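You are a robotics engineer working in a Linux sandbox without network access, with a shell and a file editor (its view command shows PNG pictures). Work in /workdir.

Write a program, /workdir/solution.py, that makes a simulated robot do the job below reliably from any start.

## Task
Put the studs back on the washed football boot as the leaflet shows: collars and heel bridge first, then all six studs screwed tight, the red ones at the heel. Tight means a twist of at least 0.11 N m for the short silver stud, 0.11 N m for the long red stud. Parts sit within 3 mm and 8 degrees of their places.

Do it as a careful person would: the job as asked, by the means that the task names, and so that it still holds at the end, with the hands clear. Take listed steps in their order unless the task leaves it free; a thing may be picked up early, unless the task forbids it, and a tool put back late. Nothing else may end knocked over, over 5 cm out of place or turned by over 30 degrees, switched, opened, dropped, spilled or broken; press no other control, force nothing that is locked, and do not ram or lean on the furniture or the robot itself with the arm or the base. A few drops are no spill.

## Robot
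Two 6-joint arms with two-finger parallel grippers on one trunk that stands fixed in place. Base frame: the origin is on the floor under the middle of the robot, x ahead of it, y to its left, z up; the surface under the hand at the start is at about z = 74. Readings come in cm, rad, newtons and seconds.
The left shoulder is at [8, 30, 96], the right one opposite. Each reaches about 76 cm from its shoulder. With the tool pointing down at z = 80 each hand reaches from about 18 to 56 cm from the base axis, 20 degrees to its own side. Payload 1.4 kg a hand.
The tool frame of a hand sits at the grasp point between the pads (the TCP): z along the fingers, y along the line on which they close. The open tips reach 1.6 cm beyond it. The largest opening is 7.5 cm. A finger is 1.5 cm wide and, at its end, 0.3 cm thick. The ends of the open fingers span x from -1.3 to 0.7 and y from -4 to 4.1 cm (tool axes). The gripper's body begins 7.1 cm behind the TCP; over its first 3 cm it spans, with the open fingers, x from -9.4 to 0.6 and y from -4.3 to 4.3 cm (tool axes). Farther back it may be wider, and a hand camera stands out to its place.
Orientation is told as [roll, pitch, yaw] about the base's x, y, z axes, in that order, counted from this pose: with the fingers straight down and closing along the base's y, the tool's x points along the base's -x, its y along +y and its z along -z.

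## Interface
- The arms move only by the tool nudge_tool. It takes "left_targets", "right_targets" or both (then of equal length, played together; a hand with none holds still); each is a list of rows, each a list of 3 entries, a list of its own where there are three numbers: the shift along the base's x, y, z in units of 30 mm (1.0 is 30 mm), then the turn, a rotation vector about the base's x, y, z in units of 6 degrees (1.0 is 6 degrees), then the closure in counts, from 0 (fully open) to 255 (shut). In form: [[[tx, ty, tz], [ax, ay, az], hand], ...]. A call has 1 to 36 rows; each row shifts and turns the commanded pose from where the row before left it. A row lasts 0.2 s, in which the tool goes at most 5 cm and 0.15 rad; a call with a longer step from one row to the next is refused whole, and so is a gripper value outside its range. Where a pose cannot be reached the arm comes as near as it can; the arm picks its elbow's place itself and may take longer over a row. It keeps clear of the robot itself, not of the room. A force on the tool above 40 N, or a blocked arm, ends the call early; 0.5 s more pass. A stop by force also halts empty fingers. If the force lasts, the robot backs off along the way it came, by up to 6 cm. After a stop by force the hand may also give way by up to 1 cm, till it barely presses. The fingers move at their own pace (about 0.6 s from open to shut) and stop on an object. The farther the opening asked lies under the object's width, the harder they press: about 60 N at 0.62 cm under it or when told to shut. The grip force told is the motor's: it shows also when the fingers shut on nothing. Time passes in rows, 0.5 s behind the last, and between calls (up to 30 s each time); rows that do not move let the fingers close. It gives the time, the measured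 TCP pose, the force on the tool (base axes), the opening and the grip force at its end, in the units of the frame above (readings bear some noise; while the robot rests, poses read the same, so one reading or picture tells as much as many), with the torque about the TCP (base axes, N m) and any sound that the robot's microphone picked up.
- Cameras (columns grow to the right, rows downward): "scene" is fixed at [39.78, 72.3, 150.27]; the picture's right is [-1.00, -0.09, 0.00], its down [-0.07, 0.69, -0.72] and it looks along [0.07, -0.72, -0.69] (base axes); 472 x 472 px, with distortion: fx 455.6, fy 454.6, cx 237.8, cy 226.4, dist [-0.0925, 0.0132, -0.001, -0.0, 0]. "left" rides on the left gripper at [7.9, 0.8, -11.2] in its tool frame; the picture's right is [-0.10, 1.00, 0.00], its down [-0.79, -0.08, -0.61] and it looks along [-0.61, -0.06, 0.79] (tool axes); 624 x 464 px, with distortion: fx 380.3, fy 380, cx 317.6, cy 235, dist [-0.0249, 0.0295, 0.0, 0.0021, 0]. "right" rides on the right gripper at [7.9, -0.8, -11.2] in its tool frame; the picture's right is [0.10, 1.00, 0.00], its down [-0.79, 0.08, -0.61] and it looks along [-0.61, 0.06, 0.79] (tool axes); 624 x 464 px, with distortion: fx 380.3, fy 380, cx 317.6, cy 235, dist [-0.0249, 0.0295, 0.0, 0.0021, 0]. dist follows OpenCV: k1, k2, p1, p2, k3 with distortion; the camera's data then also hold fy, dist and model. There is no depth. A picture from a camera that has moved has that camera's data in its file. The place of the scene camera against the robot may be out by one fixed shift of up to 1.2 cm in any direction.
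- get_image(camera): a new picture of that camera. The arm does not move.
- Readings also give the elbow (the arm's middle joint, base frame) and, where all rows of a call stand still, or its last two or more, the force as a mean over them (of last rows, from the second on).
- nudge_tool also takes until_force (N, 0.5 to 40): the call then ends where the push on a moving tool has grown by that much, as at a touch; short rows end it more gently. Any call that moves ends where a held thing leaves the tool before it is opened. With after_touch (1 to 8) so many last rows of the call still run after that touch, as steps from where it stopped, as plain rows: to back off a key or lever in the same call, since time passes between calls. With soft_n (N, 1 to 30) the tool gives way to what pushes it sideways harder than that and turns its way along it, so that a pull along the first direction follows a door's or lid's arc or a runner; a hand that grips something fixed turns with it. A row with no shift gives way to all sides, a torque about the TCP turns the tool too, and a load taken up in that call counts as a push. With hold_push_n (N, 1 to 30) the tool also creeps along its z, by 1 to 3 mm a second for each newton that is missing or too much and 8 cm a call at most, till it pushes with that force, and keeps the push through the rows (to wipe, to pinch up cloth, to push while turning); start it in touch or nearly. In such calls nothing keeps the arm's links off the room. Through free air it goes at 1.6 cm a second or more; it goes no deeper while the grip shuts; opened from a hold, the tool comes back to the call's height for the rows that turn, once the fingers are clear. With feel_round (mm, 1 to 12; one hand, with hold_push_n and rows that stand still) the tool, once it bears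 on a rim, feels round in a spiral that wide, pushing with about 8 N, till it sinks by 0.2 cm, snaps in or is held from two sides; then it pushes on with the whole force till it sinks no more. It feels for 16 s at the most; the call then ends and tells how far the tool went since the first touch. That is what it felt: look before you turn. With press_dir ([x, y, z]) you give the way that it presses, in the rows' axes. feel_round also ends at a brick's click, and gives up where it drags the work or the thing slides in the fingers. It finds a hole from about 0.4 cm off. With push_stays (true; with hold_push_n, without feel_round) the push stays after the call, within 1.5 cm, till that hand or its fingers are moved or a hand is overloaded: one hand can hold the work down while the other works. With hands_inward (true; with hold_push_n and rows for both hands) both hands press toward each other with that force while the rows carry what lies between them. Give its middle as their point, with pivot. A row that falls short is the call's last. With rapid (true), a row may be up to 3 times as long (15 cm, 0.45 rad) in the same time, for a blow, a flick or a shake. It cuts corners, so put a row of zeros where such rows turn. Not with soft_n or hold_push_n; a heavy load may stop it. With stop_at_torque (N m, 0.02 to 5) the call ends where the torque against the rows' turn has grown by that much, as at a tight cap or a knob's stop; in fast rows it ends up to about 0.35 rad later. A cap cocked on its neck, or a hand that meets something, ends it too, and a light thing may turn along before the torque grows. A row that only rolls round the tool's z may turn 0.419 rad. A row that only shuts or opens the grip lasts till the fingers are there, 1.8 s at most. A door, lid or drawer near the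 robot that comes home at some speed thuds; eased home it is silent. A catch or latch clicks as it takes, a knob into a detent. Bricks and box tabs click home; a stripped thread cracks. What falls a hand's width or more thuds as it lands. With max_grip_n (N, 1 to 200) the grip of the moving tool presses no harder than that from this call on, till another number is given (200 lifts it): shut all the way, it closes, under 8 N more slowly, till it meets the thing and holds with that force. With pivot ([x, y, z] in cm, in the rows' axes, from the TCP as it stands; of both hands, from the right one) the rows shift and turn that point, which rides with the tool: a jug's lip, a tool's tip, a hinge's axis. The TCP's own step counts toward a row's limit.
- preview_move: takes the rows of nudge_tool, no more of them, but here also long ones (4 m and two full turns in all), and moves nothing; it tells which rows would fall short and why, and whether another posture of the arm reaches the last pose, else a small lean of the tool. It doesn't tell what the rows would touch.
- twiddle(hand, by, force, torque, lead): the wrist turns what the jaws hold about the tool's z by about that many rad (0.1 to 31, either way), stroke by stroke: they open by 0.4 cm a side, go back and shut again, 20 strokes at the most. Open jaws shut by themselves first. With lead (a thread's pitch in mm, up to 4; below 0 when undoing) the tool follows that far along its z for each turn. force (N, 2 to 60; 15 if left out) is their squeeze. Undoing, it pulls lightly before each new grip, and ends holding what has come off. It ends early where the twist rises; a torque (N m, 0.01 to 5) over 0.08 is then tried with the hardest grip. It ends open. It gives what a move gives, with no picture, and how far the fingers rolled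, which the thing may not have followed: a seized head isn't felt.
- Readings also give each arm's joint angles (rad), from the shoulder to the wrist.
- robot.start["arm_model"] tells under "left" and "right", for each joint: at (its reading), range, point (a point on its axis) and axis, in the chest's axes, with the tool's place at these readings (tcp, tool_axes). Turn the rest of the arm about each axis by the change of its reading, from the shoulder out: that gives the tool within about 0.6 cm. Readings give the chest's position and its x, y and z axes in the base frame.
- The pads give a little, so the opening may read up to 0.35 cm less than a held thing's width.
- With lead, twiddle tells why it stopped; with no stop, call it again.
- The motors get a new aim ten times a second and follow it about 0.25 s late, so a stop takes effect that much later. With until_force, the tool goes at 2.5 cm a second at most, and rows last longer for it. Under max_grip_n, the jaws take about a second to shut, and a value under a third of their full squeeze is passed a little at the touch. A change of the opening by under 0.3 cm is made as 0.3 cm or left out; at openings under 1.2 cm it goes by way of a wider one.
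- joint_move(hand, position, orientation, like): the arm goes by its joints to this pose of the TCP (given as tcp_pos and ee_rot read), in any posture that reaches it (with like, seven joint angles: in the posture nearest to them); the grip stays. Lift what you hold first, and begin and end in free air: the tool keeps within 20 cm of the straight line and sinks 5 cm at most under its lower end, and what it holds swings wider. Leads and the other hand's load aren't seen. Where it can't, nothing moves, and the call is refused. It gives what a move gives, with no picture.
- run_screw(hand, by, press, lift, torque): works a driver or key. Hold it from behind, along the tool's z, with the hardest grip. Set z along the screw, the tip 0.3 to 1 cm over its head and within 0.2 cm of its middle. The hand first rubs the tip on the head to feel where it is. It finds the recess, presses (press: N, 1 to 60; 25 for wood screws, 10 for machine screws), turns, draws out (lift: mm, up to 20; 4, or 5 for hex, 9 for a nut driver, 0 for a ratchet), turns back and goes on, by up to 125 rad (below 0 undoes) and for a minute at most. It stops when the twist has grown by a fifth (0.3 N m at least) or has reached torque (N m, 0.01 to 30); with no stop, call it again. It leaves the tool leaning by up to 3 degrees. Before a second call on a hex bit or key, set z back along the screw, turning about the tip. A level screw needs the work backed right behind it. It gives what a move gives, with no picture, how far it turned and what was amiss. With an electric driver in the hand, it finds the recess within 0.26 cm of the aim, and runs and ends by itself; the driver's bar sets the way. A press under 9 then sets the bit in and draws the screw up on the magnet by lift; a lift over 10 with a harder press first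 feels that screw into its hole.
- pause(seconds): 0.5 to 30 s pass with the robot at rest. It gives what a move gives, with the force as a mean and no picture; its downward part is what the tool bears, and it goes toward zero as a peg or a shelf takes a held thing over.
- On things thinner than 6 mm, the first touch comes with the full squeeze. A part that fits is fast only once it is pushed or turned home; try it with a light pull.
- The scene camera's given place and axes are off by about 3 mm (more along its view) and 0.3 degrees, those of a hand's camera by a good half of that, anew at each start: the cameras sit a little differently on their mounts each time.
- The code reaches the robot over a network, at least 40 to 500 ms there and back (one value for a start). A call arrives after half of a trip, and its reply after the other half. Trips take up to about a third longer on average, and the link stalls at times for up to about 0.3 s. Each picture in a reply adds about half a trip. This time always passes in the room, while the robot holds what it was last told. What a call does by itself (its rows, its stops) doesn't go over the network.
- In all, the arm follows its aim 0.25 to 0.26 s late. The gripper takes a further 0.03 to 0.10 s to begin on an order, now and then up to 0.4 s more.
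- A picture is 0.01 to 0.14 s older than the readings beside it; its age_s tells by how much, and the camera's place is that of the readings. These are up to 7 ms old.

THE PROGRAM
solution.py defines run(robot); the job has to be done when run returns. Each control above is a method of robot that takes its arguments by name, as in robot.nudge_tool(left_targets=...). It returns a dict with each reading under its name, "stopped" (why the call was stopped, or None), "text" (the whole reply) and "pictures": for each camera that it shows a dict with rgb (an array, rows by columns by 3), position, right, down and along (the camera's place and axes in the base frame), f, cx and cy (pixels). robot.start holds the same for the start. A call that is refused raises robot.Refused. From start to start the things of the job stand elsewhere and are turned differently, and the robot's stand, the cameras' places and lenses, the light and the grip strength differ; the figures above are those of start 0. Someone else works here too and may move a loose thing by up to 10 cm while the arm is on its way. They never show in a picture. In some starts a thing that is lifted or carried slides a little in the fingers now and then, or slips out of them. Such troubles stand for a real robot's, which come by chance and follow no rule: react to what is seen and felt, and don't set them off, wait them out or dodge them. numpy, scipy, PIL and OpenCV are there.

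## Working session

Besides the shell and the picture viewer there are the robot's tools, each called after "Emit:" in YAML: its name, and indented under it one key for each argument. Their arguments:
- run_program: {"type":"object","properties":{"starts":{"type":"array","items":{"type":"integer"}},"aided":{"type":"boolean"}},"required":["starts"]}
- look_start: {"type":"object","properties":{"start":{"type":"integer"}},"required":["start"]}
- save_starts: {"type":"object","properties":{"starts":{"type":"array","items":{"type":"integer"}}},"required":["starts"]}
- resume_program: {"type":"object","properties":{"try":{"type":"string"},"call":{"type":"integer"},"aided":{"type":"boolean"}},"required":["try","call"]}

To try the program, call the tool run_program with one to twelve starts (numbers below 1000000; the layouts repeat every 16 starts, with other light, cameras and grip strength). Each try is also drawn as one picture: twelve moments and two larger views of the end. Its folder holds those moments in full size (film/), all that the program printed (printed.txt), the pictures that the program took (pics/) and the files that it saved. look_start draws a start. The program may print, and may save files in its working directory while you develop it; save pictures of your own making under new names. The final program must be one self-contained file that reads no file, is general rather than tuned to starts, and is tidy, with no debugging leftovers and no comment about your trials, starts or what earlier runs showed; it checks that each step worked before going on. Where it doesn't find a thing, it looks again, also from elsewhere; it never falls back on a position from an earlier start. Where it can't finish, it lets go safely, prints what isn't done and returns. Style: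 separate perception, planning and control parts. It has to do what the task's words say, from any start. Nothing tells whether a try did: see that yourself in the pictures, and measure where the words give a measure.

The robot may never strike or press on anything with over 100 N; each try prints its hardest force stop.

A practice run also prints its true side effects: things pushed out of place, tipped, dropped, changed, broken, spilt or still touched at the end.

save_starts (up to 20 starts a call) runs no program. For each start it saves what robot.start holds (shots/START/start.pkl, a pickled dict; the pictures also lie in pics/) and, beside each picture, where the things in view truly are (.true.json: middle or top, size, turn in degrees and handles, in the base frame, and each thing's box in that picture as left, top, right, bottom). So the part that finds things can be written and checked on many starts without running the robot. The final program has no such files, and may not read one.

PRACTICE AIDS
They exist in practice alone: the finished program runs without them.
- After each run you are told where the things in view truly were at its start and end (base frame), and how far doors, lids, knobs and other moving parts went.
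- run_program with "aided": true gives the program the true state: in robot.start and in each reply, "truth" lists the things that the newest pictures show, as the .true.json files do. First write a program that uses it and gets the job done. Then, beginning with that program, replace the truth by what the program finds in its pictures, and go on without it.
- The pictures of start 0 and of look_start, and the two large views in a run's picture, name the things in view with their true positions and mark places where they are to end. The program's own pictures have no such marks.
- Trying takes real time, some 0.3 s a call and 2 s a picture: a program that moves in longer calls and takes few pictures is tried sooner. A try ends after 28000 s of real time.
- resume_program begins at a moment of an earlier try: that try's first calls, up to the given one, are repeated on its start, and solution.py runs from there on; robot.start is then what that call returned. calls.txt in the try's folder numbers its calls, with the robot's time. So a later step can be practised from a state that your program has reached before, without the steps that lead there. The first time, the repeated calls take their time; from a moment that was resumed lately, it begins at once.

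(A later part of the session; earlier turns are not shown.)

```bash
cd /workdir; cat src/c_vision.py src/d_belief.py
```

```text
# =============================================================================
# Perception: pictures
# =============================================================================

class Picture:
    """One picture with its lens, and colour maps made from it on demand."""

    def __init__(self, data):
        self.focal = np.array([data["f"], data.get("fy", data["f"])], float)
        self.centre = np.array([data["cx"], data["cy"]], float)
        self.dist = np.array(data.get("dist", np.zeros(5)), float)
        u, _, v = np.linalg.svd(np.array([data["right"], data["down"], data["along"]], float).T)
        self.told = Pose(data["position"], u @ v)
        rgb = np.asarray(data["rgb"], np.float32)[..., :3]
        self.size = np.array(rgb.shape[1::-1])
        grey = rgb.mean(axis=2)
        mid = (grey > 45) & (grey < 215)
        cast = np.median(rgb[mid] / grey[mid, None], axis=0) if mid.any() else np.ones(3, np.float32)
        self.rgb = cv2.GaussianBlur(rgb / cast, (0, 0), 0.6)
        self.grey = self.rgb.mean(axis=2)
        self.maps = {}

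    def project(self, camera, points):
        """Pixels of world points; those behind or far beside the camera land far outside."""
        q = camera.local(np.atleast_2d(points))
        xy = q[:, :2] / np.maximum(q[:, 2:], 1e-3)
        xy[q[:, 2] < 0.5] = 9.0
        x, y = np.clip(xy, -1.5, 1.5).T
        k1, k2, p1, p2, k3 = self.dist
        rr = np.minimum(x * x + y * y, 2.0)
        gain = 1 + rr * (k1 + rr * (k2 + rr * k3))
        bent = xy * gain[:, None] + np.c_[2 * p1 * x * y + p2 * (rr + 2 * x * x),
                                          p1 * (rr + 2 * y * y) + 2 * p2 * x * y]
        return bent * self.focal + self.centre

    def pixel_rate(self, camera, points):
        """Change of each point's pixel with its world position (n x 2 x 3)."""
        here = self.project(camera, points)
        return np.stack([(self.project(camera, points + step) - here) / 1e-3
                         for step in 1e-3 * np.eye(3)], axis=2)

    def rays(self, camera, pixels):
        lens = np.array([[self.focal[0], 0, self.centre[0]], [0, self.focal[1], self.centre[1]], [0, 0, 1]])
        xy = cv2.undistortPoints(np.array(pixels, float).reshape(-1, 1, 2), lens, self.dist).reshape(-1, 2)
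        rays = np.c_[xy, np.ones(len(xy))] @ camera.R.T
        return rays / np.linalg.norm(rays, axis=1, keepdims=True)

    def on_level(self, camera, pixels, z):
        rays = self.rays(camera, pixels)
        return camera.p + rays * ((z - camera.p[2]) / np.minimum(rays[:, 2:], -1e-3))

    def contains(self, pixels, border=4):
        return np.all((pixels >= border) & (pixels < self.size - border), axis=1)

    def colour(self, hue):
        """Two maps of a hue: one that drops by about 1 across its outline, one linear in light."""
        if hue not in self.maps:
            r, g, b = np.moveaxis(self.rgb, 2, 0)
            if hue == "yellow":
                maps = np.clip(((g - b) / (g + 20) - 0.06) / 0.14, 0, 1), g - b
            elif hue == "brass":
                maps = np.log(np.maximum(r - b, 0) + 25) / 0.8, r - 0.9 * b
            elif hue == "red":
                maps = np.clip(((r - g) / (r + 20) - 0.3) / 0.2, 0, 1), r - 1.3 * g
            elif hue == "wood":
                maps = np.clip(((r - b) / (r + 20) - 0.12) / 0.18, 0, 1), r - b
            elif hue == "white":
                maps = np.log(self.grey + 20) / 0.25, self.grey
            else:
                maps = -np.log(self.grey + 20) / 0.3, -self.grey
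            self.maps[hue] = maps
        return self.maps[hue]


def sample(image, pixels):
    flat = np.asarray(pixels, float).reshape(-1, 2)
    values = ndimage.map_coordinates(image, flat.T[::-1], order=1, mode="nearest")
    return values.reshape(np.shape(pixels)[:-1])


class Outline:
    """Points along the visible silhouette of a shape, with their pixels and outward normals."""

    def __init__(self, picture, camera, shape, pose, covers=(), count=36):
        points, normals, owners = [np.zeros((0, 3))], [np.zeros((0, 2))], [np.zeros(0)]
        for k, piece in enumerate(shape.pieces):
            if camera.local(pose.apply(piece))[:, 2].min() < 1.5:
                continue
            pixels = picture.project(camera, pose.apply(piece))
            ring = cv2.convexHull(pixels.astype(np.float32), returnPoints=False).ravel()
            after = np.roll(ring, -1)
            edges = pixels[after] - pixels[ring]
            lengths = np.linalg.norm(edges, axis=1) + 1e-9
            ends = np.cumsum(lengths)
            n = int(np.clip(ends[-1] / 2.5, 12, count))
            along = (np.arange(n) + 0.5) / n * ends[-1]
            i = np.searchsorted(ends, along)
            part = 1 - (ends[i] - along) / lengths[i]
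            points.append(piece[ring[i]] + part[:, None] * (piece[after[i]] - piece[ring[i]]))
            normals.append(edges[i, ::-1] * [1, -1] / lengths[i, None])
            owners.append(np.full(n, k))
        self.points, self.normals, owners = np.vstack(points), np.vstack(normals), np.concatenate(owners)
        eye = pose.local(camera.p)
        self.keep(~shape.blocks(eye, eye + 1.5 * (self.points - eye), 0.04, skip=owners))
        self.whole = max(len(self.points), 1)
        world = pose.apply(self.points)
        seen = picture.contains(picture.project(camera, world), 6)
        for cover, place in covers:
            seen &= ~cover.blocks(place.local(camera.p), place.local(world), 0.05)
        self.keep(seen)
        self.pixels = picture.project(camera, pose.apply(self.points))

    def keep(self, chosen):
        self.points, self.normals = self.points[chosen], self.normals[chosen]
        if hasattr(self, "pixels"):
            self.pixels = self.pixels[chosen]

    def best_shift(self, picture, hue, reach):
        """The shift in the picture at which the outline fits best, and a score up to 1."""
        reach = int(reach)
        pad = reach + 4
        share = np.pad(picture.colour(hue)[0], pad, mode="edge")
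        total = np.zeros((2 * reach + 1,) * 2, np.float32)
        for pixel, normal in zip(self.pixels, self.normals):
            (u, v), (a, b) = (np.rint(pixel + side * normal).astype(int) + pad - reach for side in (-1.5, 2.5))
            drop = share[v:v + len(total), u:u + len(total)] - share[b:b + len(total), a:a + len(total)]
            total += np.clip(drop, -0.5, 1)
        total = cv2.GaussianBlur(total, (0, 0), 1.0) / len(self.pixels)
        v, u = np.unravel_index(total.argmax(), total.shape)
        return np.array([u, v], float) - reach, float(total[v, u])

    def edges(self, picture, hue, reach):
        """How far out along each normal the true edge lies, and which edges are clear."""
        steps = np.arange(-reach - 3, reach + 3.01, 0.5)
        aside = self.normals[:, ::-1] * [1, -1]
        lines = self.pixels[:, None] + steps[:, None] * self.normals[:, None]
        share, strength = (np.mean([sample(image, lines + k * aside[:, None]) for k in (-1, 0, 1)], axis=0)
                           for image in picture.colour(hue))
        drop = np.minimum(ndimage.correlate1d(share, [0.25] * 4 + [0] + [-0.25] * 4, axis=1), 1.0)
        fall = -np.gradient(strength, axis=1)
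        rough = np.argmax(np.where(np.abs(steps) <= reach, drop - 0.03 * np.abs(steps), -9), axis=1)
        near = np.abs(steps - steps[rough, None] + 0.25) <= 2.3
        fall = np.maximum(fall, 0) * near
        fall = np.maximum(fall - 0.5 * fall.max(axis=1, keepdims=True), 0) + 1e-9 * near
        return fall @ steps / fall.sum(axis=1), drop[np.arange(len(rough)), rough] > 0.35

# =============================================================================
# Perception: one Kalman filter over the arms' errors and the places of things
# =============================================================================

def carried(rate, lever):
    """Rate of a frame's twist, taken about a point that lies at lever from its origin."""
    return np.vstack([rate[:3] + np.cross(rate[3:].T, lever).T, rate[3:]])


class Belief:
    """Mean and covariance of all unknowns; each hand, camera and thing owns a slot in them."""

    def __init__(self):
        self.mean, self.cov = np.zeros(0), np.zeros((0, 0))

    def new_slot(self, spread):
        first, count = len(self.mean), len(spread)
        self.mean, self.cov = np.pad(self.mean, (0, count)), np.pad(self.cov, (0, count))
        slot = slice(first, first + count)
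        self.loosen(slot, spread)
        return slot

    def rate(self, slot, columns):
        rate = np.zeros((len(columns), len(self.mean)))
        rate[:, slot] = columns
        return rate

    def loosen(self, slot, spread):
        self.cov[slot, slot] += np.diag(np.square(spread))

    def fade(self, slot, kept):
        self.mean[slot] *= kept
        self.cov[slot] *= kept
        self.cov[:, slot] *= kept

    def derive(self, slot, rate):
        """Restart a slot at zero, as uncertain as the given function of all unknowns."""
        change = np.eye(len(self.mean))
        change[slot] = rate
        self.mean[slot] = 0
        self.cov = change @ self.cov @ change.T

    def spread(self, rate):
        return np.sqrt(np.maximum(np.einsum("ij,jk,ik->i", rate, self.cov, rate), 0))

    def correct(self, rate, miss, noise, prior=None):
        """Take in measurements that miss their prediction; with prior, as a step of an iteration."""
        mean, cov = prior or (self.mean, self.cov)
        gain = np.linalg.solve(rate @ cov @ rate.T + noise, rate @ cov).T
        self.mean = mean + gain @ (miss + rate @ (self.mean - mean))
        cov = cov - gain @ rate @ cov
        self.cov = (cov + cov.T) / 2


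class Hand:
    """Where a tool truly is: its reading, the arm's smooth error, the swing joint's play, and a drift."""

    DRIFT = np.array([0.06] * 3 + [0.004] * 3)
    PLAY = 0.0028

    def __init__(self, belief, side):
        self.belief, self.side, self.model = belief, side, ARMS[side]
        self.errors = belief.new_slot(np.ones(22))
        self.drift = belief.new_slot(self.DRIFT)
        self.reading = self.q = self.basis = self.force = self.torque = None
        self.width = self.grip_force = self.slack = 0.0

    def read(self, reply):
        roll, pitch, yaw = reply[self.side + "_ee_rot"]
        self.move_to(Pose(reply[self.side + "_tcp_pos"], rot_z(yaw) @ rot_y(pitch) @ rot_x(roll) @ TOOL_DOWN))
        self.width, self.grip_force = reply[self.side + "_gripper_width"], reply[self.side + "_grip_force"]
        self.force, self.torque = (np.array(reply[self.side + key], float) for key in ("_force", "_torque"))

    def move_to(self, reading):
        q = self.model.solve(reading)
        if self.reading is not None:
            step = self.reading.twist_to(reading)
            moved = np.linalg.norm(step[:3]) + 10 * np.linalg.norm(step[3:])
            kept = np.exp(-(moved + 3 * min(moved, 0.4)) / 10)
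            self.belief.fade(self.drift, kept)
            self.belief.loosen(self.drift, self.DRIFT * np.sqrt(1 - kept**2))
            self.slack = np.clip(self.slack - (q[0] - self.q[0]), -self.PLAY, self.PLAY)
        self.reading, self.q, self.basis = reading, q, self.model.error_basis(q)

    @property
    def pose(self):
        twist = self.basis @ self.belief.mean[self.errors] + self.belief.mean[self.drift]
        return self.reading.twisted(twist).turned(rot_z(self.slack), self.model.base)

    def rate(self):
        return self.belief.rate(self.errors, self.basis) + self.belief.rate(self.drift, np.eye(6))

    def reading_for(self, pose):
        """What the motors will read when the tool truly is at the pose, the play aside."""
        reading = pose
        for _ in range(3):
            error = self.model.error_basis(self.model.solve(reading)) @ self.belief.mean[self.errors]
            reading = pose.twisted(-error - self.belief.mean[self.drift])
        return reading

    def joints_for(self, pose):
        return self.model.solve(self.reading_for(pose))

    def pose_at(self, q):
        return self.model.forward(q).twisted(self.model.error_basis(q) @ self.belief.mean[self.errors])

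    def body(self, q, spheres):
        """The arm's spheres at these joint readings, after those that are given in tool axes."""
        return np.vstack([np.c_[self.pose_at(q).apply(spheres[:, :3]), spheres[:, 3]], self.model.links(q)])


class Thing:
    """A rigid body or camera that stands in the room or rides on a holder; parts are (shape, place) pairs."""

    def __init__(self, belief, pose, spread, parts=(), holder=None):
        self.belief, self.nominal, self.parts, self.holder = belief, pose, list(parts), holder
        self.slot = belief.new_slot(spread)

    @property
    def local(self):
        return self.nominal.twisted(self.belief.mean[self.slot])

    @property
    def pose(self):
        return self.holder.pose @ self.local if self.holder else self.local

    def rate(self):
        if not self.holder:
            return self.belief.rate(self.slot, np.eye(6))
        base = self.holder.pose
        return (self.belief.rate(self.slot, np.kron(np.eye(2), base.R))
                + carried(self.holder.rate(), base.R @ self.local.p))

    def hand_to(self, holder):
        """From now on it rides on the holder, or stands in the room if that is None."""
        pose, rate = self.pose, self.rate()
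        if holder:
            base = holder.pose
            rate = np.kron(np.eye(2), base.R.T) @ (rate - carried(holder.rate(), pose.p - base.p))
            pose = base.inverse() @ pose
        self.belief.derive(self.slot, rate)
        self.nominal, self.holder = pose, holder

    def put(self, pose, spread, holder=None):
        """Forget what was known and assume the pose, given in the holder's frame."""
        self.belief.fade(self.slot, 0.0)
        self.belief.loosen(self.slot, spread)
        self.nominal, self.holder = pose, holder

    def loosen(self, spread):
        self.belief.loosen(self.slot, spread)

    def solids(self):
        pose = self.pose
        return [(shape, pose @ place) for shape, place in self.parts]


class View:
    """A picture from a known camera; fits the outlines of things to it and so corrects the belief."""

    def __init__(self, picture, camera, room, grippers, spheres):
        self.picture, self.camera, self.room, self.belief = picture, camera, room, camera.belief
        self.grippers, self.spheres = grippers, spheres

    def free(self, covers):
        """A mask of the pixels that show neither the robot nor any of these things."""
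        picture, camera = self.picture, self.camera.pose
        free = np.ones(picture.grey.shape, np.uint8)
        for shape, pose in [solid for thing in (*self.grippers, *covers) if thing for solid in thing.solids()]:
            for piece in shape.pieces:
                points = pose.apply(piece)
                points = points[camera.local(points)[:, 2] > 0.6]
                if len(points) > 2:
                    cv2.fillConvexPoly(free, cv2.convexHull(np.int32(np.rint(picture.project(camera, points)))), 0)
        for *centre, radius in self.spheres:
            depth = camera.local(centre)[2]
            if depth > 2 * radius:
                pixel = np.rint(picture.project(camera, centre)[0])
                cv2.circle(free, (int(pixel[0]), int(pixel[1])), int(picture.focal[0] * (radius + 1.5) / depth), 0, -1)
        return cv2.erode(free, np.ones((7, 7), np.uint8), borderValue=0)

    def outline(self, thing, part):
        shape, place = part
        covers = [solid for other in (*self.grippers, *self.room.things())
                  for solid, own in zip(other.solids(), other.parts) if own is not part]
        outline = Outline(self.picture, self.camera.pose, shape, thing.pose @ place, covers)
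        return outline if len(outline.points) >= max(8, 0.3 * outline.whole) else None

    def pixel_rate(self, thing, points):
        """Change of the pixels of a thing's world points with all unknowns (n x 2 x unknowns)."""
        camera = self.camera.pose
        rate = carried(thing.rate(), camera.p - thing.pose.p) - self.camera.rate()
        slope = self.picture.pixel_rate(camera, points)
        return np.concatenate([slope, np.cross((points - camera.p)[:, None], slope)], axis=2) @ rate

    def tie(self, thing, points, pixels, noise=2.0):
        """Correct the belief so that points of a thing fall on these pixels."""
        prior = self.belief.mean.copy(), self.belief.cov.copy()
        for _ in range(3):
            world = thing.pose.apply(points)
            miss = (pixels - self.picture.project(self.camera.pose, world)).ravel()
            self.belief.correct(np.vstack(self.pixel_rate(thing, world)), miss, np.eye(len(miss)) * noise**2, prior)

    def lock_on(self, targets):
        """Search each target within its uncertainty, the best first; gives those that were found."""
        found, pending = [], list(targets)
        while pending:
            trials = []
            for thing, part in pending:
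                outline = self.outline(thing, part)
                if outline:
                    rate = self.pixel_rate(thing, (thing.pose @ part[1]).apply([part[0].middle]))[0]
                    reach = np.clip(3.5 * self.belief.spread(rate).max() + 2, 3, 45)
                    shift, score = outline.best_shift(self.picture, part[0].hue, reach)
                    if score > 0.4:
                        trials.append((score * min(len(outline.points), 24), thing, part, rate, shift))
            if not trials:
                break
            _, thing, part, rate, shift = max(trials, key=lambda trial: trial[0])
            self.belief.correct(rate, shift, np.eye(2) * 1.5**2)
            found.append((thing, part))
            pending = [(trial[1], trial[2]) for trial in trials if trial[2] is not part]
        return found

    def edge_terms(self, thing, part, reach):
        outline = self.outline(thing, part)
        if not outline:
            return None
        miss, clear = outline.edges(self.picture, part[0].hue, reach)
        if clear.sum() < 6:
            return None
        points, normals, miss = outline.points[clear], outline.normals[clear], miss[clear]
        rate = np.einsum("ni,nij->nj", normals, self.pixel_rate(thing, (thing.pose @ part[1]).apply(points)))
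        noise = np.diag(0.4**2 * (1 + (miss / (0.3 * reach))**2)) + 0.3**2 + 0.2**2 * normals @ normals.T
        return rate, miss, noise, np.sum(np.abs(miss) < 1.2) / len(clear)

    def agreement(self, thing):
        """The share of a thing's visible outline that lies where it is believed to."""
        terms = [self.edge_terms(thing, part, 4) for part in thing.parts]
        return max(term[3] if term else 0.0 for term in terms)

    def fit(self, *things):
        """Gives, for each thing, the shares of its parts' visible outlines that fit."""
        prior = self.belief.mean.copy(), self.belief.cov.copy()
        found = self.lock_on([(thing, part) for thing in things for part in thing.parts if part[0].hue])
        for reach, least in ((4, 0), (3, 0), (2, 0.25), (2, 0.35)):
            terms = [(thing, *term) for thing, part in found for term in [self.edge_terms(thing, part, reach)]
                     if term and term[3] >= least]
            if not terms:
                self.belief.mean, self.belief.cov = prior
                break
            _, rates, misses, noises, _ = zip(*terms)
            self.belief.correct(np.vstack(rates), np.concatenate(misses), block_diag(*noises), prior)
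        return {thing: [term[4] for term in terms if term[0] is thing] for thing in things}
```

```bash
cd /workdir; cat src/e_finding.py src/f_room.py
```

```text
# =============================================================================
# Perception: finding things
# =============================================================================

Patch = namedtuple("Patch", "middle bearing length width window own surround whole")
Sighting = namedtuple("Sighting", "kind place bearing")
SEEN_SIZES = {"collar": ((1.6, 2.8), (0.8, 2.8)), "red stud": ((1.2, 3.2), (0.9, 2.4)),
              "bridge": ((5.0, 7.2), (1.5, 3.0)), "silver stud": ((1.1, 3.4), (0.5, 2.6))}


class TopView:
    """A view redrawn from straight above on one level; clear marks the cells that nothing known hides."""

    def __init__(self, view, centre, half, scale, covers):
        self.scale, self.corner = scale, np.array(centre, float) - [half, half, 0]
        picture, camera, count = view.picture, view.camera.pose, int(2 * half)
        cells = (np.stack(np.meshgrid(np.arange(count), np.arange(count)), axis=-1) + 0.5) * scale - 0.5
        pixels = picture.project(camera, self.place(cells.reshape(-1, 2))).reshape(count, count, 2)
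        pixels = cv2.resize(pixels.astype(np.float32), None, fx=scale, fy=scale)
        self.eye = camera.p
        self.clear = cv2.remap(view.free(covers), pixels, None, cv2.INTER_NEAREST) > 0
        self.rgb = cv2.remap(picture.rgb, pixels, None, cv2.INTER_LINEAR)
        self.grey = self.rgb.mean(axis=2)

    def place(self, cells):
        cells = np.atleast_2d(cells)
        return self.corner + np.c_[(cells + 0.5) / self.scale, np.zeros(len(cells))]

    def cell(self, points):
        return (np.asarray(points)[..., :2] - self.corner[:2]) * self.scale - 0.5

    def blurred(self, image, sigma):
        return cv2.GaussianBlur(np.float32(image), (0, 0), sigma * self.scale)

    def typical(self, image, span):
        return cv2.medianBlur(np.clip(image, 0, 255).astype(np.uint8), int(span * self.scale) | 1).astype(np.float32)


def find_sockets(view):
    """The boot's pose, with the numbers and pixels of the brass sockets that show; None where it doesn't."""
    top = TopView(view, [45, 0, TABLE_Z + SEAT_HEIGHT + BOSS.middle[2]], 64, 5, ())
    red, green, blue = np.moveaxis(top.rgb, 2, 0)
    warmth = np.clip(red - blue - 5, 0, 60) * (top.clear & (red > green) & (green > blue))
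    glint = top.blurred(warmth, 0.35) - top.blurred(warmth, 1.0)
    dark = top.typical(top.grey, 3.5) < 0.8 * np.median(view.picture.grey[view.picture.grey > 70])
    rows, columns = np.nonzero((glint == ndimage.maximum_filter(glint, 9)) & (glint > 2) & dark & top.clear)
    order = np.argsort(-glint[rows, columns])[:24]
    places = top.place(np.c_[columns, rows][order])
    spots, pattern = places[:, 0] + 1j * places[:, 1], SOCKETS[:, 0] + 1j * SOCKETS[:, 1]
    sole = box(np.linspace(-2, 2, 5), np.linspace(-20, 1, 22), (0,))
    plain = np.float32(top.clear & (top.grey < 1.4 * top.typical(top.grey, 3.5) + 5) & dark)
    best, result = 0.0, None
    for (i, j), (a, b) in itertools.product(itertools.permutations(range(len(spots)), 2),
                                            ((0, 5), (1, 4), (0, 3), (1, 2), (2, 5), (3, 4))):
        turn = (spots[j] - spots[i]) / (pattern[b] - pattern[a])
        if not 0.82 < abs(turn) < 1.22:
            continue
        origin = spots[i] - turn * pattern[a]
        gaps = np.abs(origin + turn * pattern[:, None] - spots)
        seen = gaps.min(axis=1) < 0.8
        score = np.sum(1.2 - gaps.min(axis=1)[seen])
        if seen.sum() >= 4 and score > best:
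            pose = Pose([origin.real, origin.imag, TABLE_Z + SEAT_HEIGHT], rot_z(np.angle(turn)))
            cells = top.cell(Pose(pose.p, abs(turn) * pose.R).apply(sole))
            if sample(plain, cells).mean() > 0.9 * max(sample(np.float32(top.clear), cells).mean(), 0.4):
                pixels = view.picture.project(view.camera.pose, places[gaps.argmin(axis=1)[seen]])
                best, result = score, (pose, np.flatnonzero(seen), pixels)
    return result


def find_leaflet(view, near, covers):
    """The pose of the leaflet that stands behind a point, told by its print, and a score up to 1."""
    picture, camera, free = view.picture, view.camera.pose, view.free(covers)
    blur = 0.7 * picture.focal[0] / (np.linalg.norm(camera.p - near) + 20)
    light = cv2.GaussianBlur(picture.grey * free, (0, 0), blur) / (cv2.GaussianBlur(np.float32(free), (0, 0), blur) + 1e-3)

    def poses(guesses):
        return [Pose([*near[:2], TABLE_Z], rot_z(yaw)) @ Pose([behind, aside, 0]) for yaw, behind, aside in guesses]

    def scores(guesses):
        pixels = picture.project(camera, np.vstack([pose.apply(PAGE_POINTS) for pose in poses(guesses)]))
        u, v = np.rint(np.clip(pixels, 0, picture.size - 1)).astype(int).T.reshape(2, len(guesses), -1)
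        seen = free[v, u].astype(float)
        count = seen.sum(axis=1, keepdims=True) + 1e-6
        a, b = ((x - np.sum(x * seen, axis=1, keepdims=True) / count) * seen for x in (light[v, u], PAGE_SHADES))
        likeness = np.sum(a * b, axis=1) / np.sqrt(np.sum(a * a, axis=1) * np.sum(b * b, axis=1) + 1e-6)
        return likeness * np.minimum(count[:, 0] / 170, 1)

    step = np.array([5 * DEG, 2.0, 2.0])
    guesses = box(bearing(near) + step[0] * np.arange(-9, 10), np.arange(6, 31, 2), np.arange(-24, 25, 2))
    for _ in range(4):
        step = step / 2
        best = guesses[np.argsort(-scores(guesses))[:4]]
        guesses = (best[:, None] + box(*[(-1, 0, 1)] * 3) * step).reshape(-1, 3)
    return poses(best)[0], scores(best)[0]


def patches(top, mask, least):
    """Connected patches of a mask: middle, bearing, length, width and the patch's own cells and surround."""
    count, labels, stats, _ = cv2.connectedComponentsWithStats(np.uint8(mask))
    pad = int(1.5 * top.scale)
    for k in range(1, count):
        left, up, wide, high, area = stats[k]
        if area >= least * top.scale**2 and max(wide, high) < 25 * top.scale:
            window = np.s_[max(up - pad, 0):up + high + pad, max(left - pad, 0):left + wide + pad]
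            own = ndimage.binary_fill_holes(labels[window] == k)
            rows, columns = np.nonzero(own)
            points = top.place(np.c_[columns + window[1].start, rows + window[0].start])
            spreads, axes = np.linalg.eigh(np.cov(points[:, :2].T))
            width, length = np.ptp(points[:, :2] @ axes, axis=0) + 1 / top.scale
            away = ndimage.distance_transform_edt(~own) / top.scale
            yield Patch(points.mean(axis=0), bearing(axes[:, 1]), length, width, window, own,
                        (away > 0.6) & (away < 1.4), top.clear[window][away < 0.4].mean() > 0.97)


def find_block(view, near, reach, covers):
    """The pose of the wooden block, where most of it shows."""
    top = TopView(view, [*near[:2], TABLE_Z + BLOCK_HEIGHT * 0.6], reach + 8, 4, covers)
    red, green, blue = np.moveaxis(top.rgb, 2, 0)
    wood = np.uint8(top.clear & (red - blue > 0.25 * (red + 20)) & (red > 1.1 * green))
    wood = cv2.morphologyEx(wood, cv2.MORPH_CLOSE, np.ones((7, 7), np.uint8))
    best = None
    for patch in patches(top, wood, 70):
        _, (a, b), angle = cv2.minAreaRect(cv2.findNonZero(np.uint8(patch.own)))
        length, width = max(a, b) / top.scale, min(a, b) / top.scale
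        if 11.5 < length < 17.5 and 7.2 < width < 12 and level_gap(patch.middle, near) < reach:
            best = Pose([*patch.middle[:2], TABLE_Z], rot_z(angle * DEG + (a < b) * np.pi / 2))
    return best


def stud_at(view, free, hole):
    """What stands in a hole of the block: a kind of stud or "nothing"; None where the view doesn't tell."""
    pixels = view.picture.project(view.camera.pose, hole + lathe((0.25, 0.7), (0.25, 0.9), (0.1, 1.0), sides=6))
    if sample(free, pixels).min() < 1:
        return None
    red, wood = (sample(view.picture.colour(hue)[0], pixels).mean() for hue in ("red", "wood"))
    return "red stud" if red > 0.5 else "nothing" if wood > 0.8 else "silver stud"


def find_parts(view, near, reach, covers):
    """Sightings (kind, place, bearing) of the small parts that lie on the table."""
    top = TopView(view, [*near[:2], TABLE_Z + 0.6], reach + 6, 6, covers)
    if not top.clear.any():
        return []
    red, green, blue = np.moveaxis(top.rgb, 2, 0)
    table = np.median(top.grey[top.clear])
    ground = top.typical(np.where(top.clear, top.grey, table), 7)
    contrast = np.log((top.grey + 10) / (ground + 10)) * top.clear
    colourful = np.ptp(top.rgb, axis=2) > 0.25 * (top.grey + 20)
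    bare = top.clear & ~colourful & (np.abs(contrast) < 0.15) & (np.abs(np.log((ground + 1) / table)) < 0.6)
    close = np.ones((5, 5), np.uint8)
    masks = {"collar": (green - blue > 0.3 * (green + 20)) & (green > 0.72 * red),
             "red stud": red - green > 0.4 * (red + 20),
             "bridge": (contrast > 0.17) & ~colourful,
             "silver stud": (np.abs(contrast) > 0.17) & ~colourful}
    sightings = []
    for kind, mask in masks.items():
        lengths, widths = SEEN_SIZES[kind]
        for patch in patches(top, cv2.morphologyEx(np.uint8(mask & top.clear), cv2.MORPH_CLOSE, close), 0.4):
            smear = 1.2 * level_gap(patch.middle, top.eye) / (top.eye[2] - TABLE_Z)
            fits = lengths[0] < patch.length < lengths[1] + smear and widths[0] < patch.width < widths[1] + smear / 2
            alone = bare[patch.window][patch.surround].sum() / max(top.clear[patch.window][patch.surround].sum(), 1)
            glints = kind != "silver stud" or contrast[patch.window][patch.own].max() > 0.25
            if (fits and glints and patch.whole and alone > (0.7 if kind == "silver stud" else 0.35)
                    and level_gap(patch.middle, near) < reach and smear < 2.6
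                    and all(level_gap(patch.middle, other.place) > (3.2 if other.kind == "bridge" else 1.8) for other in sightings)):
                sightings.append(Sighting(kind, patch.middle * [1, 1, 0] + TABLE_Z * UP, patch.bearing))
    return sightings

# =============================================================================
# Perception: what stands where
# =============================================================================

class Part(Thing):
    """A collar, bridge or stud; its holder is a hand, the block, the boot, or None on the table."""

    def __init__(self, belief, kind, pose, spread, holder=None):
        super().__init__(belief, pose, spread, [(shape, place) for shape, place in SHAPES[kind]], holder)
        self.kind = kind

    @property
    def middle(self):
        return self.pose.apply(self.parts[0][0].middle)


class Room:
    """All that has been found so far."""

    def __init__(self, belief):
        self.belief = belief
        self.platform = Thing(belief, Pose(), np.zeros(6), [(PLATFORM, Pose())])
        self.boot = self.leaflet = self.block = None
        self.leaflet_score, self.parts, self.oriented = 0.0, [], set()

    def things(self):
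        return [thing for thing in (self.platform, self.boot, self.leaflet, self.block) if thing] + self.parts

    def held_by(self, holder):
        return [part for part in self.parts if part.holder is holder]

    def loose(self, kind):
        return [part for part in self.parts if part.kind == kind and part.holder in (None, self.block)]

    def forget(self, part):
        self.parts = [other for other in self.parts if other is not part]

    def study(self, view):
        """Take in whatever a wide view shows."""
        self.spot_boot(view)
        if self.boot:
            self.spot_leaflet(view)
            self.spot_block(view)
            self.spot_parts(view)

    def spot_boot(self, view):
        """Find the boot by its sockets, or, once a camera has done so, follow their outlines."""
        if view.camera in self.oriented:
            self.fit_boot(view)
            return
        found = find_sockets(view)
        if not found:
            return
        pose, numbers, pixels = found
        boot = self.boot or Thing(self.belief, pose, [5, 5, 0.2, 0, 0, 0.2],
                                  [(BOSS, Pose(socket)) for socket in SOCKETS] + [(BOOT, Pose())])
        prior = self.belief.mean.copy(), self.belief.cov.copy()
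        view.tie(boot, SOCKETS[numbers] + BOSS.middle, pixels)
        if sum(share > 0.5 for share in view.fit(boot)[boot]) < 3:
            self.belief.mean, self.belief.cov = prior
        else:
            self.boot = boot
            self.oriented.add(view.camera)

    def fit_boot(self, view, *others):
        return view.fit(self.boot, *self.held_by(self.boot), *others)

    def spot_leaflet(self, view):
        if self.leaflet_score < 0.9 or view.camera.holder is None:
            pose, score = find_leaflet(view, self.boot.pose.apply(BOOT_MIDDLE), [self.boot])
            if score > np.clip(self.leaflet_score, 0.7, 0.9):
                self.leaflet, self.leaflet_score = Thing(self.belief, pose, np.zeros(6), [(LEAFLET, Pose())]), score

    def spot_block(self, view):
        pose = find_block(view, self.boot.pose.apply(BOOT_MIDDLE), 50, [self.platform, self.boot, self.leaflet])
        if not pose:
            return False
        if not (self.block and level_gap(pose.p, self.block.pose.p) < 2.5 and view.fit(self.block)[self.block]):
            self.parts = [part for part in self.parts if not self.block or part.holder is not self.block]
            self.block = Thing(self.belief, pose, [1, 1, 0, 0, 0, 0.12], [(BLOCK, Pose())])
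            if not view.fit(self.block)[self.block]:
                return False
        self.read_holes(view)
        return True

    def read_holes(self, view):
        """Note which kind of stud stands in each of the block's holes."""
        free = view.free([self.platform, self.boot, self.leaflet])
        for hole in BLOCK_HOLES:
            kind = stud_at(view, free, self.block.pose.apply(hole))
            known = [part for part in self.held_by(self.block) if level_gap(part.local.p, hole) < 1]
            if kind and [part.kind for part in known] != [kind]:
                self.parts = [part for part in self.parts if part not in known]
                if kind in SHAPES:
                    self.parts.append(Part(self.belief, kind, Pose(hole), [0.03] * 3 + [0] * 3, self.block))

    def spot_parts(self, view):
        """Note the parts that lie on the table; gives those that this view shows."""
        covers = [thing for thing in self.things() if thing not in self.held_by(None)]
        seen = []
        for sighting in find_parts(view, self.boot.pose.apply(BOOT_MIDDLE), 56, covers):
            known = [part for part in self.held_by(None) if part.kind == sighting.kind and part not in seen
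                     and level_gap(part.pose.p, sighting.place) < 3.5]
            part = min(known, key=lambda part: level_gap(part.pose.p, sighting.place), default=None)
            pose = Pose(sighting.place, rot_z(sighting.bearing))
            spread = [0.6, 0.6, 0, 0, 0, 0.15 * (sighting.kind != "collar")]
            if part:
                part.put(pose, spread)
            else:
                part = Part(self.belief, sighting.kind, pose, spread)
                self.parts.append(part)
            seen.append(part)
        return seen
```

```bash
cd /workdir; cat src/g_planning.py src/h_arm.py
```

```text
# =============================================================================
# Planning: grips, viewpoints and routes
# =============================================================================

Grip = namedtuple("Grip", "tool width merit")        # the tool's pose in the frame of the part
Transfer = namedtuple("Transfer", "score arm part grip goal")
TIP_LIFT = 0.25
OPEN_BY = 1.7
HEX_WIDTH = 1.4


def upright(pose):
    return pose.R[2, 2] > 0.9


def grips_for(kind, pose, exact):
    """The ways to take a part that rests like this; exact ones leave no doubt how it lies in the fingers."""
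    if kind == "collar":
        spots = [((0, 0), 0, 2.1, 0.0)]
    elif kind == "bridge":
        spots = [((-0.2, 0), yaw, 1.2, -0.01 * abs(yaw)) for yaw in ((0,) if exact else (0, -15, 15))]
        if not exact:
            spots += [((-2, 0), yaw, 2.1, -0.1 - 0.005 * abs(yaw)) for yaw in (0, -15, 15, -30, 30)]
            spots += [((0, 0), 90, 6.0, -0.35)]
    else:
        spots = [((0, 0), 0, HEX_WIDTH, 0.0)]
    return [Grip(pinch([*spot, TIP_LIFT], yaw * DEG, tilt * DEG), width, merit - 0.004 * abs(tilt - 33))
            for spot, yaw, width, merit in spots for tilt in (15, 25, 33, 40, 45, 50, 53)]


def like_poses(kind, pose):
    """The poses in which a part looks as it does in this one."""
    turns = np.arange(0, 360, 180 if kind == "bridge" else 10) * DEG
    return [Pose(pose.p, pose.R @ rot_z(turn)) for turn in turns]


def load_spheres(part):
    xs = (-2, 0, 2) if part.kind == "bridge" else (0,)
    return np.c_[part.local.apply([[x, 0, 0.3] for x in xs]), np.full(len(xs), 1.2)]


def off_radial(arm, pose):
    """The angle by which the hand is turned from the arm's own direction."""
    return wrap(bearing(pose.R[:, 1]) - np.pi / 2 - bearing(pose.p - arm.model.base))


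class Planner:
    """Plans for the room as it is believed to be now; the ignored things are no obstacles."""

    def __init__(self, room, *ignored):
        self.room = room
        things = [thing for thing in room.things() if not isinstance(thing.holder, Hand)]
        self.solids = [solid for thing in things if thing not in ignored for solid in thing.solids()]

    def gaps(self, spheres):
        """Each sphere's distance from the nearest obstacle."""
        flat = spheres.reshape(-1, 4)
        gaps = flat[:, 2] - TABLE_Z
        for shape, pose in self.solids:
            local = pose.local(flat[:, :3])
            near = np.linalg.norm(local - shape.middle, axis=1) < shape.radius + 4 + flat[:, 3]
            if near.any():
                gaps[near] = np.minimum(gaps[near], shape.distance(local[near]))
        return (gaps - flat[:, 3]).reshape(spheres.shape[:-1])

    def comfort(self, arm, pose, width, room=0.0):
        """1 where the arm takes the pose with ease and keeps clear, below 0 where it can't."""
        if arm.model.ease(arm.model.solve(pose)) < -0.4:
            return -1.0
        q = arm.hand.joints_for(pose)
        ease = arm.model.ease(q)
        if ease <= 0:
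            return ease
        spheres = arm.hand.body(q, hand_spheres(width))
        wanted = np.minimum(0.35 + 0.08 * np.linalg.norm(spheres[:, :3] - pose.apply(FINGER_END), axis=1), 2.5)
        return min(1.0, ease, np.min((self.gaps(spheres) - room) / wanted))

    def stance(self, arm, kind, pose, grip):
        """The best of the tool's poses with this grip on a part at this pose, and its score."""
        best = (-1.0, None)
        for tool in sorted((like @ grip.tool for like in like_poses(kind, pose)), key=lambda t: abs(off_radial(arm, t))):
            cost = 0.1 * abs(off_radial(arm, tool))
            if 1 - cost <= best[0]:
                break
            comfort = self.comfort(arm, tool, grip.width + OPEN_BY)
            if comfort > 0 and comfort - cost > best[0]:
                best = (comfort - cost, tool)
        return best

    def transfer(self, arms, part, start, goal, least=0.0):
        """The best way to bring a part from one pose to another with one grip, or None."""
        best, grips = None, grips_for(part.kind, start, exact=goal.p[2] > TABLE_Z + BLOCK_HEIGHT)
        for arm, grip in itertools.product(arms, sorted(grips, key=lambda grip: -grip.merit)):
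            score = 1.0
            for pose in (start, goal):
                if score + grip.merit > (best.score if best else -1) and score > least:
                    score = min(score, self.stance(arm, part.kind, pose, grip)[0])
            if score > least and score + grip.merit > (best.score if best else -1):
                best = Transfer(score + grip.merit, arm, part, grip, goal)
        return best

    def free_spots(self, kind, rest):
        """Poses on the open table in front of the boot, for a part that rests as given."""
        boot = self.room.boot.pose
        for x, y in itertools.product((-15, -21), (-9, 3, -21, 15)):
            place = boot.apply([x, y, 0]) * [1, 1, 0] + rest.p * UP
            if self.gaps(np.array([[*place[:2], TABLE_Z + 9, 0], [*place[:2], TABLE_Z + 5, 0]])).min() > 4.9:
                for turn in np.arange(0, 180, 30) if kind == "bridge" else (0,):
                    yield Pose(place, rot_z(turn * DEG) @ rest.R)

    def detour(self, arms, part, goal):
        """A first transfer to a spot on the table from which a second one reaches the goal, or None."""
        best = (0.0, None)
        for spot in self.free_spots(part.kind, part.pose):
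            second = self.transfer(arms, part, spot, goal)
            first = second and second.score + 1 > best[0] and self.transfer(arms, part, part.pose, spot)
            if first and min(first.score, second.score) + 1 > best[0]:
                best = (min(first.score, second.score) + 1, first)
            if best[0] > 1.7:
                break
        return best[1]

    def in_sight(self, eye, point):
        return not any(shape.blocks(pose.local(eye), pose.local([point]), 0.3)[0]
                       for shape, pose in self.solids if shape.radius > 10)

    def viewpoint(self, arm, point, distance, turn=0.0, tilt=15 * DEG):
        """A pose from which the hand's camera sees the point below the fingers, and its score."""
        best = (0.0, None)
        choices = box(np.arange(-80, 81, 20) * DEG, np.arange(0, 51, 10) * DEG, distance * np.array([1, 1.2, 1.5, 2]))
        costs = np.abs(choices - [turn, tilt, distance]) @ [0.25, 0.3, 0.5 / distance]
        for cost, (yaw, lean, reach) in zip(np.sort(costs), choices[np.argsort(costs)]):
            if 2 - cost <= best[0]:
                break
            R = tool_rotation(bearing(point - arm.model.base) + yaw, lean)
            eye = point - reach * R @ [-0.4, 0, 0.917]
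            pose = Pose(eye - R @ arm.mount.p, R)
            comfort = self.comfort(arm, pose, 7.5, room=2.5) if self.in_sight(eye, point) else -1
            if comfort > 0 and 1 + comfort - cost > best[0]:
                best = (1 + comfort - cost, pose)
        return best

    def sweep(self, arm, point, width):
        """The best stroke round an upright axis through a point: score, tilt, first and last yaw."""
        best = (0.0, None, None, None)
        yaws = bearing(point - arm.model.base) + np.arange(-75, 76, 7.5) * DEG
        for tilt in np.array([33, 40, 46, 52, 58]) * DEG:
            comfort = np.array([self.comfort(arm, pinch(point, yaw, tilt), width) for yaw in yaws])
            for steps, gain in ((16, 1.0), (14, 0.9), (8, 0.55), (6, 0.45), (4, 0.1), (2, 0.02)):
                worst = np.lib.stride_tricks.sliding_window_view(comfort, steps + 1).min(axis=1)
                scores = gain * np.minimum(worst / 0.6, 1) * (1 - 0.01 * np.abs(np.arange(len(worst)) + steps / 2 - 10))
                k = scores.argmax()
                if scores[k] * (1 - 0.1 * tilt) > best[0]:
                    best = (scores[k] * (1 - 0.1 * tilt), tilt, yaws[k + steps], yaws[k])
        return best

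    def stopovers(self, arm, q):
        """Postures above, behind and beside a given one, for getting to it or away from it."""
        pose, swing = arm.model.forward(q), rot_z(q[0])
        shifts = [[-back, 0, lift] for lift in (4, 9, 16, 24) for back in (0, 5, 12, 22)]
        shifts += [[-back, aside, lift] for back, lift in ((0, 2), (6, 8)) for aside in (-5, 5)] + [[-6, 0, 1.5]]
        poses = [pose.shifted(swing @ shift) for shift in shifts]
        poses += [Pose(arm.model.base + swing @ [out, 0, 5], tool_rotation(q[0], tilt * DEG)) for out, tilt in ((22, 8), (36, 25))]
        return [q] + [q for q in map(arm.model.solve, poses) if arm.model.ease(q) > 0.3]

    def route(self, arm, goal, spheres):
        """Postures that lead the hand, given as spheres, to a pose; None where there is no clear way."""
        ends = [arm.hand.q, arm.hand.joints_for(goal)]
        bodies = [arm.hand.body(q, spheres) for q in ends]
        end_gaps = [self.gaps(body) for body in bodies]
        known = {}

        def clear(a, b, margin):
            """Whether a leg keeps the margin, which sets in gradually from the route's ends."""
            key = (a.tobytes(), b.tobytes())
            if key not in known:
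                path = np.array([arm.hand.body(q, spheres) for q in np.linspace(a, b, int(length(a, b) / 2.5) + 2)])
                known[key] = self.gaps(path), [np.linalg.norm((path - body)[..., :3], axis=2) for body in bodies]
            gaps, ways = known[key]
            wanted = np.minimum(*[gap - 0.3 + 0.1 * margin * way for gap, way in zip(end_gaps, ways)])
            return np.all(gaps >= np.minimum(wanted, margin))

        def length(a, b):
            return np.linalg.norm((a - b) * [50, 45, 35, 22, 18, 9])

        ways = [(ends[0], a, b, ends[1]) for a, b in itertools.product(*[self.stopovers(arm, q) for q in ends])]
        ways.sort(key=lambda way: sum(length(a, b) + 5 * (a is not b) for a, b in zip(way, way[1:])))
        for margin, way in itertools.product((2.5, 1.6, 0.9), ways):
            if clear(*way[:2], margin) and clear(*way[2:], margin) and clear(*way[1:3], margin):
                return [b for a, b in zip(way, way[1:]) if a is not b]
        return None

# =============================================================================
# Control: one arm
# =============================================================================

SHUT = 255


class Mishap(Exception):
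    """A step did not work."""


class Slip(Mishap):
    """What a hand held has left its fingers."""


def closure_for(width):
    return int(round(np.clip(SHUT * (1 - width / 7.5), 0, SHUT)))


def straight_path(start, end, step=2.5):
    twist = start.twist_to(end)
    count = int(max(np.linalg.norm(twist[:3]) / step, np.linalg.norm(twist[3:]) / 0.145)) + 1
    return [start.twisted(twist * k / count) for k in range(1, count + 1)]


def joint_path(model, q_start, q_end, step=3.5):
    poses = [model.forward(q_start + (q_end - q_start) * k / 12) for k in range(13)]
    twists = np.array([a.twist_to(b) for a, b in zip(poses, poses[1:])])
    count = int(12 * max(np.linalg.norm(twists[:, :3], axis=1).max() / step,
                         np.linalg.norm(twists[:, 3:], axis=1).max() / 0.125)) + 1
    return [model.forward(q_start + (q_end - q_start) * k / count) for k in range(1, count + 1)]


class Arm:
    """Moves one tool to true poses; aim is the pose that the motors were last told."""

    def __init__(self, rig, side):
        self.rig, self.side, self.model = rig, side, ARMS[side]
        self.hand = Hand(rig.belief, side)
        self.hand.read(rig.robot.start)
        self.aim, self.closure = self.hand.reading, closure_for(self.hand.width)
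        self.mount = self.hand.reading.inverse() @ Picture(rig.robot.start["pictures"][side]).told
        self.camera = Thing(rig.belief, self.mount, [0.2] * 3 + [0.002] * 3, holder=self.hand)
        self.gripper = Thing(rig.belief, Pose(), np.zeros(6), holder=self.hand)

    def play(self, aims, **options):
        """One call with aims as rows; gives why it stopped, if it did."""
        rows = []
        for aim in aims:
            step = self.aim.twist_to(aim)
            rows.append([list(step[:3] / 3), list(step[3:] / (6 * DEG)), self.closure])
            self.aim = aim
        reply = self.rig.robot.nudge_tool(**{self.side + "_targets": rows}, **options)
        self.rig.absorb(reply)
        if reply["stopped"] or "out of reach" in reply["text"]:
            self.aim = self.hand.reading
        return reply["stopped"]

    def send(self, aims, closure=None):
        """Go through aims; where a held thing only shifts in the fingers, grip it again and go on."""
        self.closure = self.closure if closure is None else closure
        aims, shifts = [self.model.attainable(aim) for aim in aims], 0
        while aims:
            aims = [aim for leg in zip([self.aim, *aims], aims) for aim in straight_path(*leg, step=4.5)]
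            stop = self.play(aims[:36])
            if stop and "left the tool" in stop and shifts < 5:
                row = int(re.search(r"\d+", stop)[0]) if "row" in stop else len(aims[:36])
                self.play([self.aim])
                aims, shifts = aims[row - 1:], shifts + 1
            elif stop:
                raise Mishap(f"the {self.side} arm stopped: {stop}")
            else:
                aims = aims[36:]
            if self.closure == SHUT and not self.holding:
                raise Slip(f"the {self.side} hand is empty")

    @property
    def holding(self):
        return self.closure == SHUT and self.hand.width > 0.25

    def swing(self, q, closure=None):
        self.send(joint_path(self.model, self.model.solve(self.aim), q), closure)

    def shift(self, shift, step=2.5):
        self.send(straight_path(self.aim, self.aim.shifted(shift), step))

    def open(self, width):
        self.send([self.aim], closure_for(width))

    def shut(self, force):
        self.closure = SHUT
        if self.play([self.aim], max_grip_n=force):
            self.play([self.aim])
        return self.hand.width

    def trim(self, miss):
        """Move the aim by a twist, and on through the swing joint's play."""
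        lever = np.cross(UP, self.hand.pose.p - self.model.base)
        aside = miss[:3] @ lever / np.linalg.norm(lever)
        play = lever * (self.hand.slack + np.sign(aside) * self.hand.PLAY) * (abs(aside) > 0.04)
        self.send(straight_path(self.aim, self.aim.twisted(miss + np.r_[play, 0, 0, 0]), 1.5))

    def settle(self, pose, level=0.1, height=0.15, tries=5):
        """Trim the aim till the tool rests at the pose, in spite of friction and play."""
        for k in range(tries):
            miss = self.hand.pose.twist_to(pose)
            if np.hypot(*miss[:2]) < level and abs(miss[2]) < height:
                break
            self.trim(miss * [1, 1, 1, 0.6, 0.6, 0.6] * (1 if k < 2 else 0.7))

    @property
    def ahead(self):
        return np.cross(self.hand.pose.R[:, 1], UP)

    @property
    def lag(self):
        """How far the tool stays above its aim; it grows with what the tool presses on."""
        return self.hand.reading.p[2] - self.aim.p[2]

    def lower(self, pose, free, beyond=0.4):
        """Go down toward a pose till the tool bears on something; steer only while more than free above it."""
        sunk = 1.0
        while self.lag < (0.75 if sunk < 0.1 else 1.5) and self.hand.pose.p[2] > pose.p[2] - beyond:
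            before = self.hand.pose.p
            steer = 0.7 * (pose.p - before) if before[2] - pose.p[2] > free else -0.08 * self.ahead * (self.lag > 0.3)
            self.trim(np.r_[steer[:2], -0.25, 0, 0, 0])
            sunk = before[2] - self.hand.pose.p[2]

    def wiggle(self, size):
        """Let the aim circle once, so that what bears on a rim may slip in."""
        ahead, turns = self.ahead, np.linspace(0, 3 * np.pi, 13)
        self.send([self.aim.shifted(size * (np.sin(t) * ahead + 0.7 * np.cos(t) * np.cross(UP, ahead))) for t in turns]
                  + [self.aim])

    def relax(self):
        """Take back what the aim presses by."""
        self.shift((self.hand.reading.p - self.aim.p) * 0.7)


class Rig:
    """Both arms and all cameras."""

    def __init__(self, robot):
        self.robot, self.belief = robot, Belief()
        self.arms = [Arm(self, side) for side in SIDES]
        self.room = Room(self.belief)
        self.scene = Thing(self.belief, Picture(robot.start["pictures"]["scene"]).told, [0.7] * 3 + [0.005] * 3)

    def absorb(self, reply):
        for arm in self.arms:
            arm.hand.read(reply)

    def look(self, arm=None, reply=None):
        """A view from a hand's camera, or from the scene camera."""
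        name = arm.side if arm else "scene"
        picture = Picture((reply or self.robot.get_image(camera=name))["pictures"][name])
        if arm:
            arm.hand.move_to(picture.told @ arm.mount.inverse())
            arm.gripper.parts = gripper_parts(arm.hand.width)
        spheres = np.vstack([other.hand.body(other.hand.q, hand_spheres(other.hand.width))
                             for other in self.arms if other is not arm])
        return View(picture, arm.camera if arm else self.scene, self.room, [arm.gripper] if arm else [], spheres)
```

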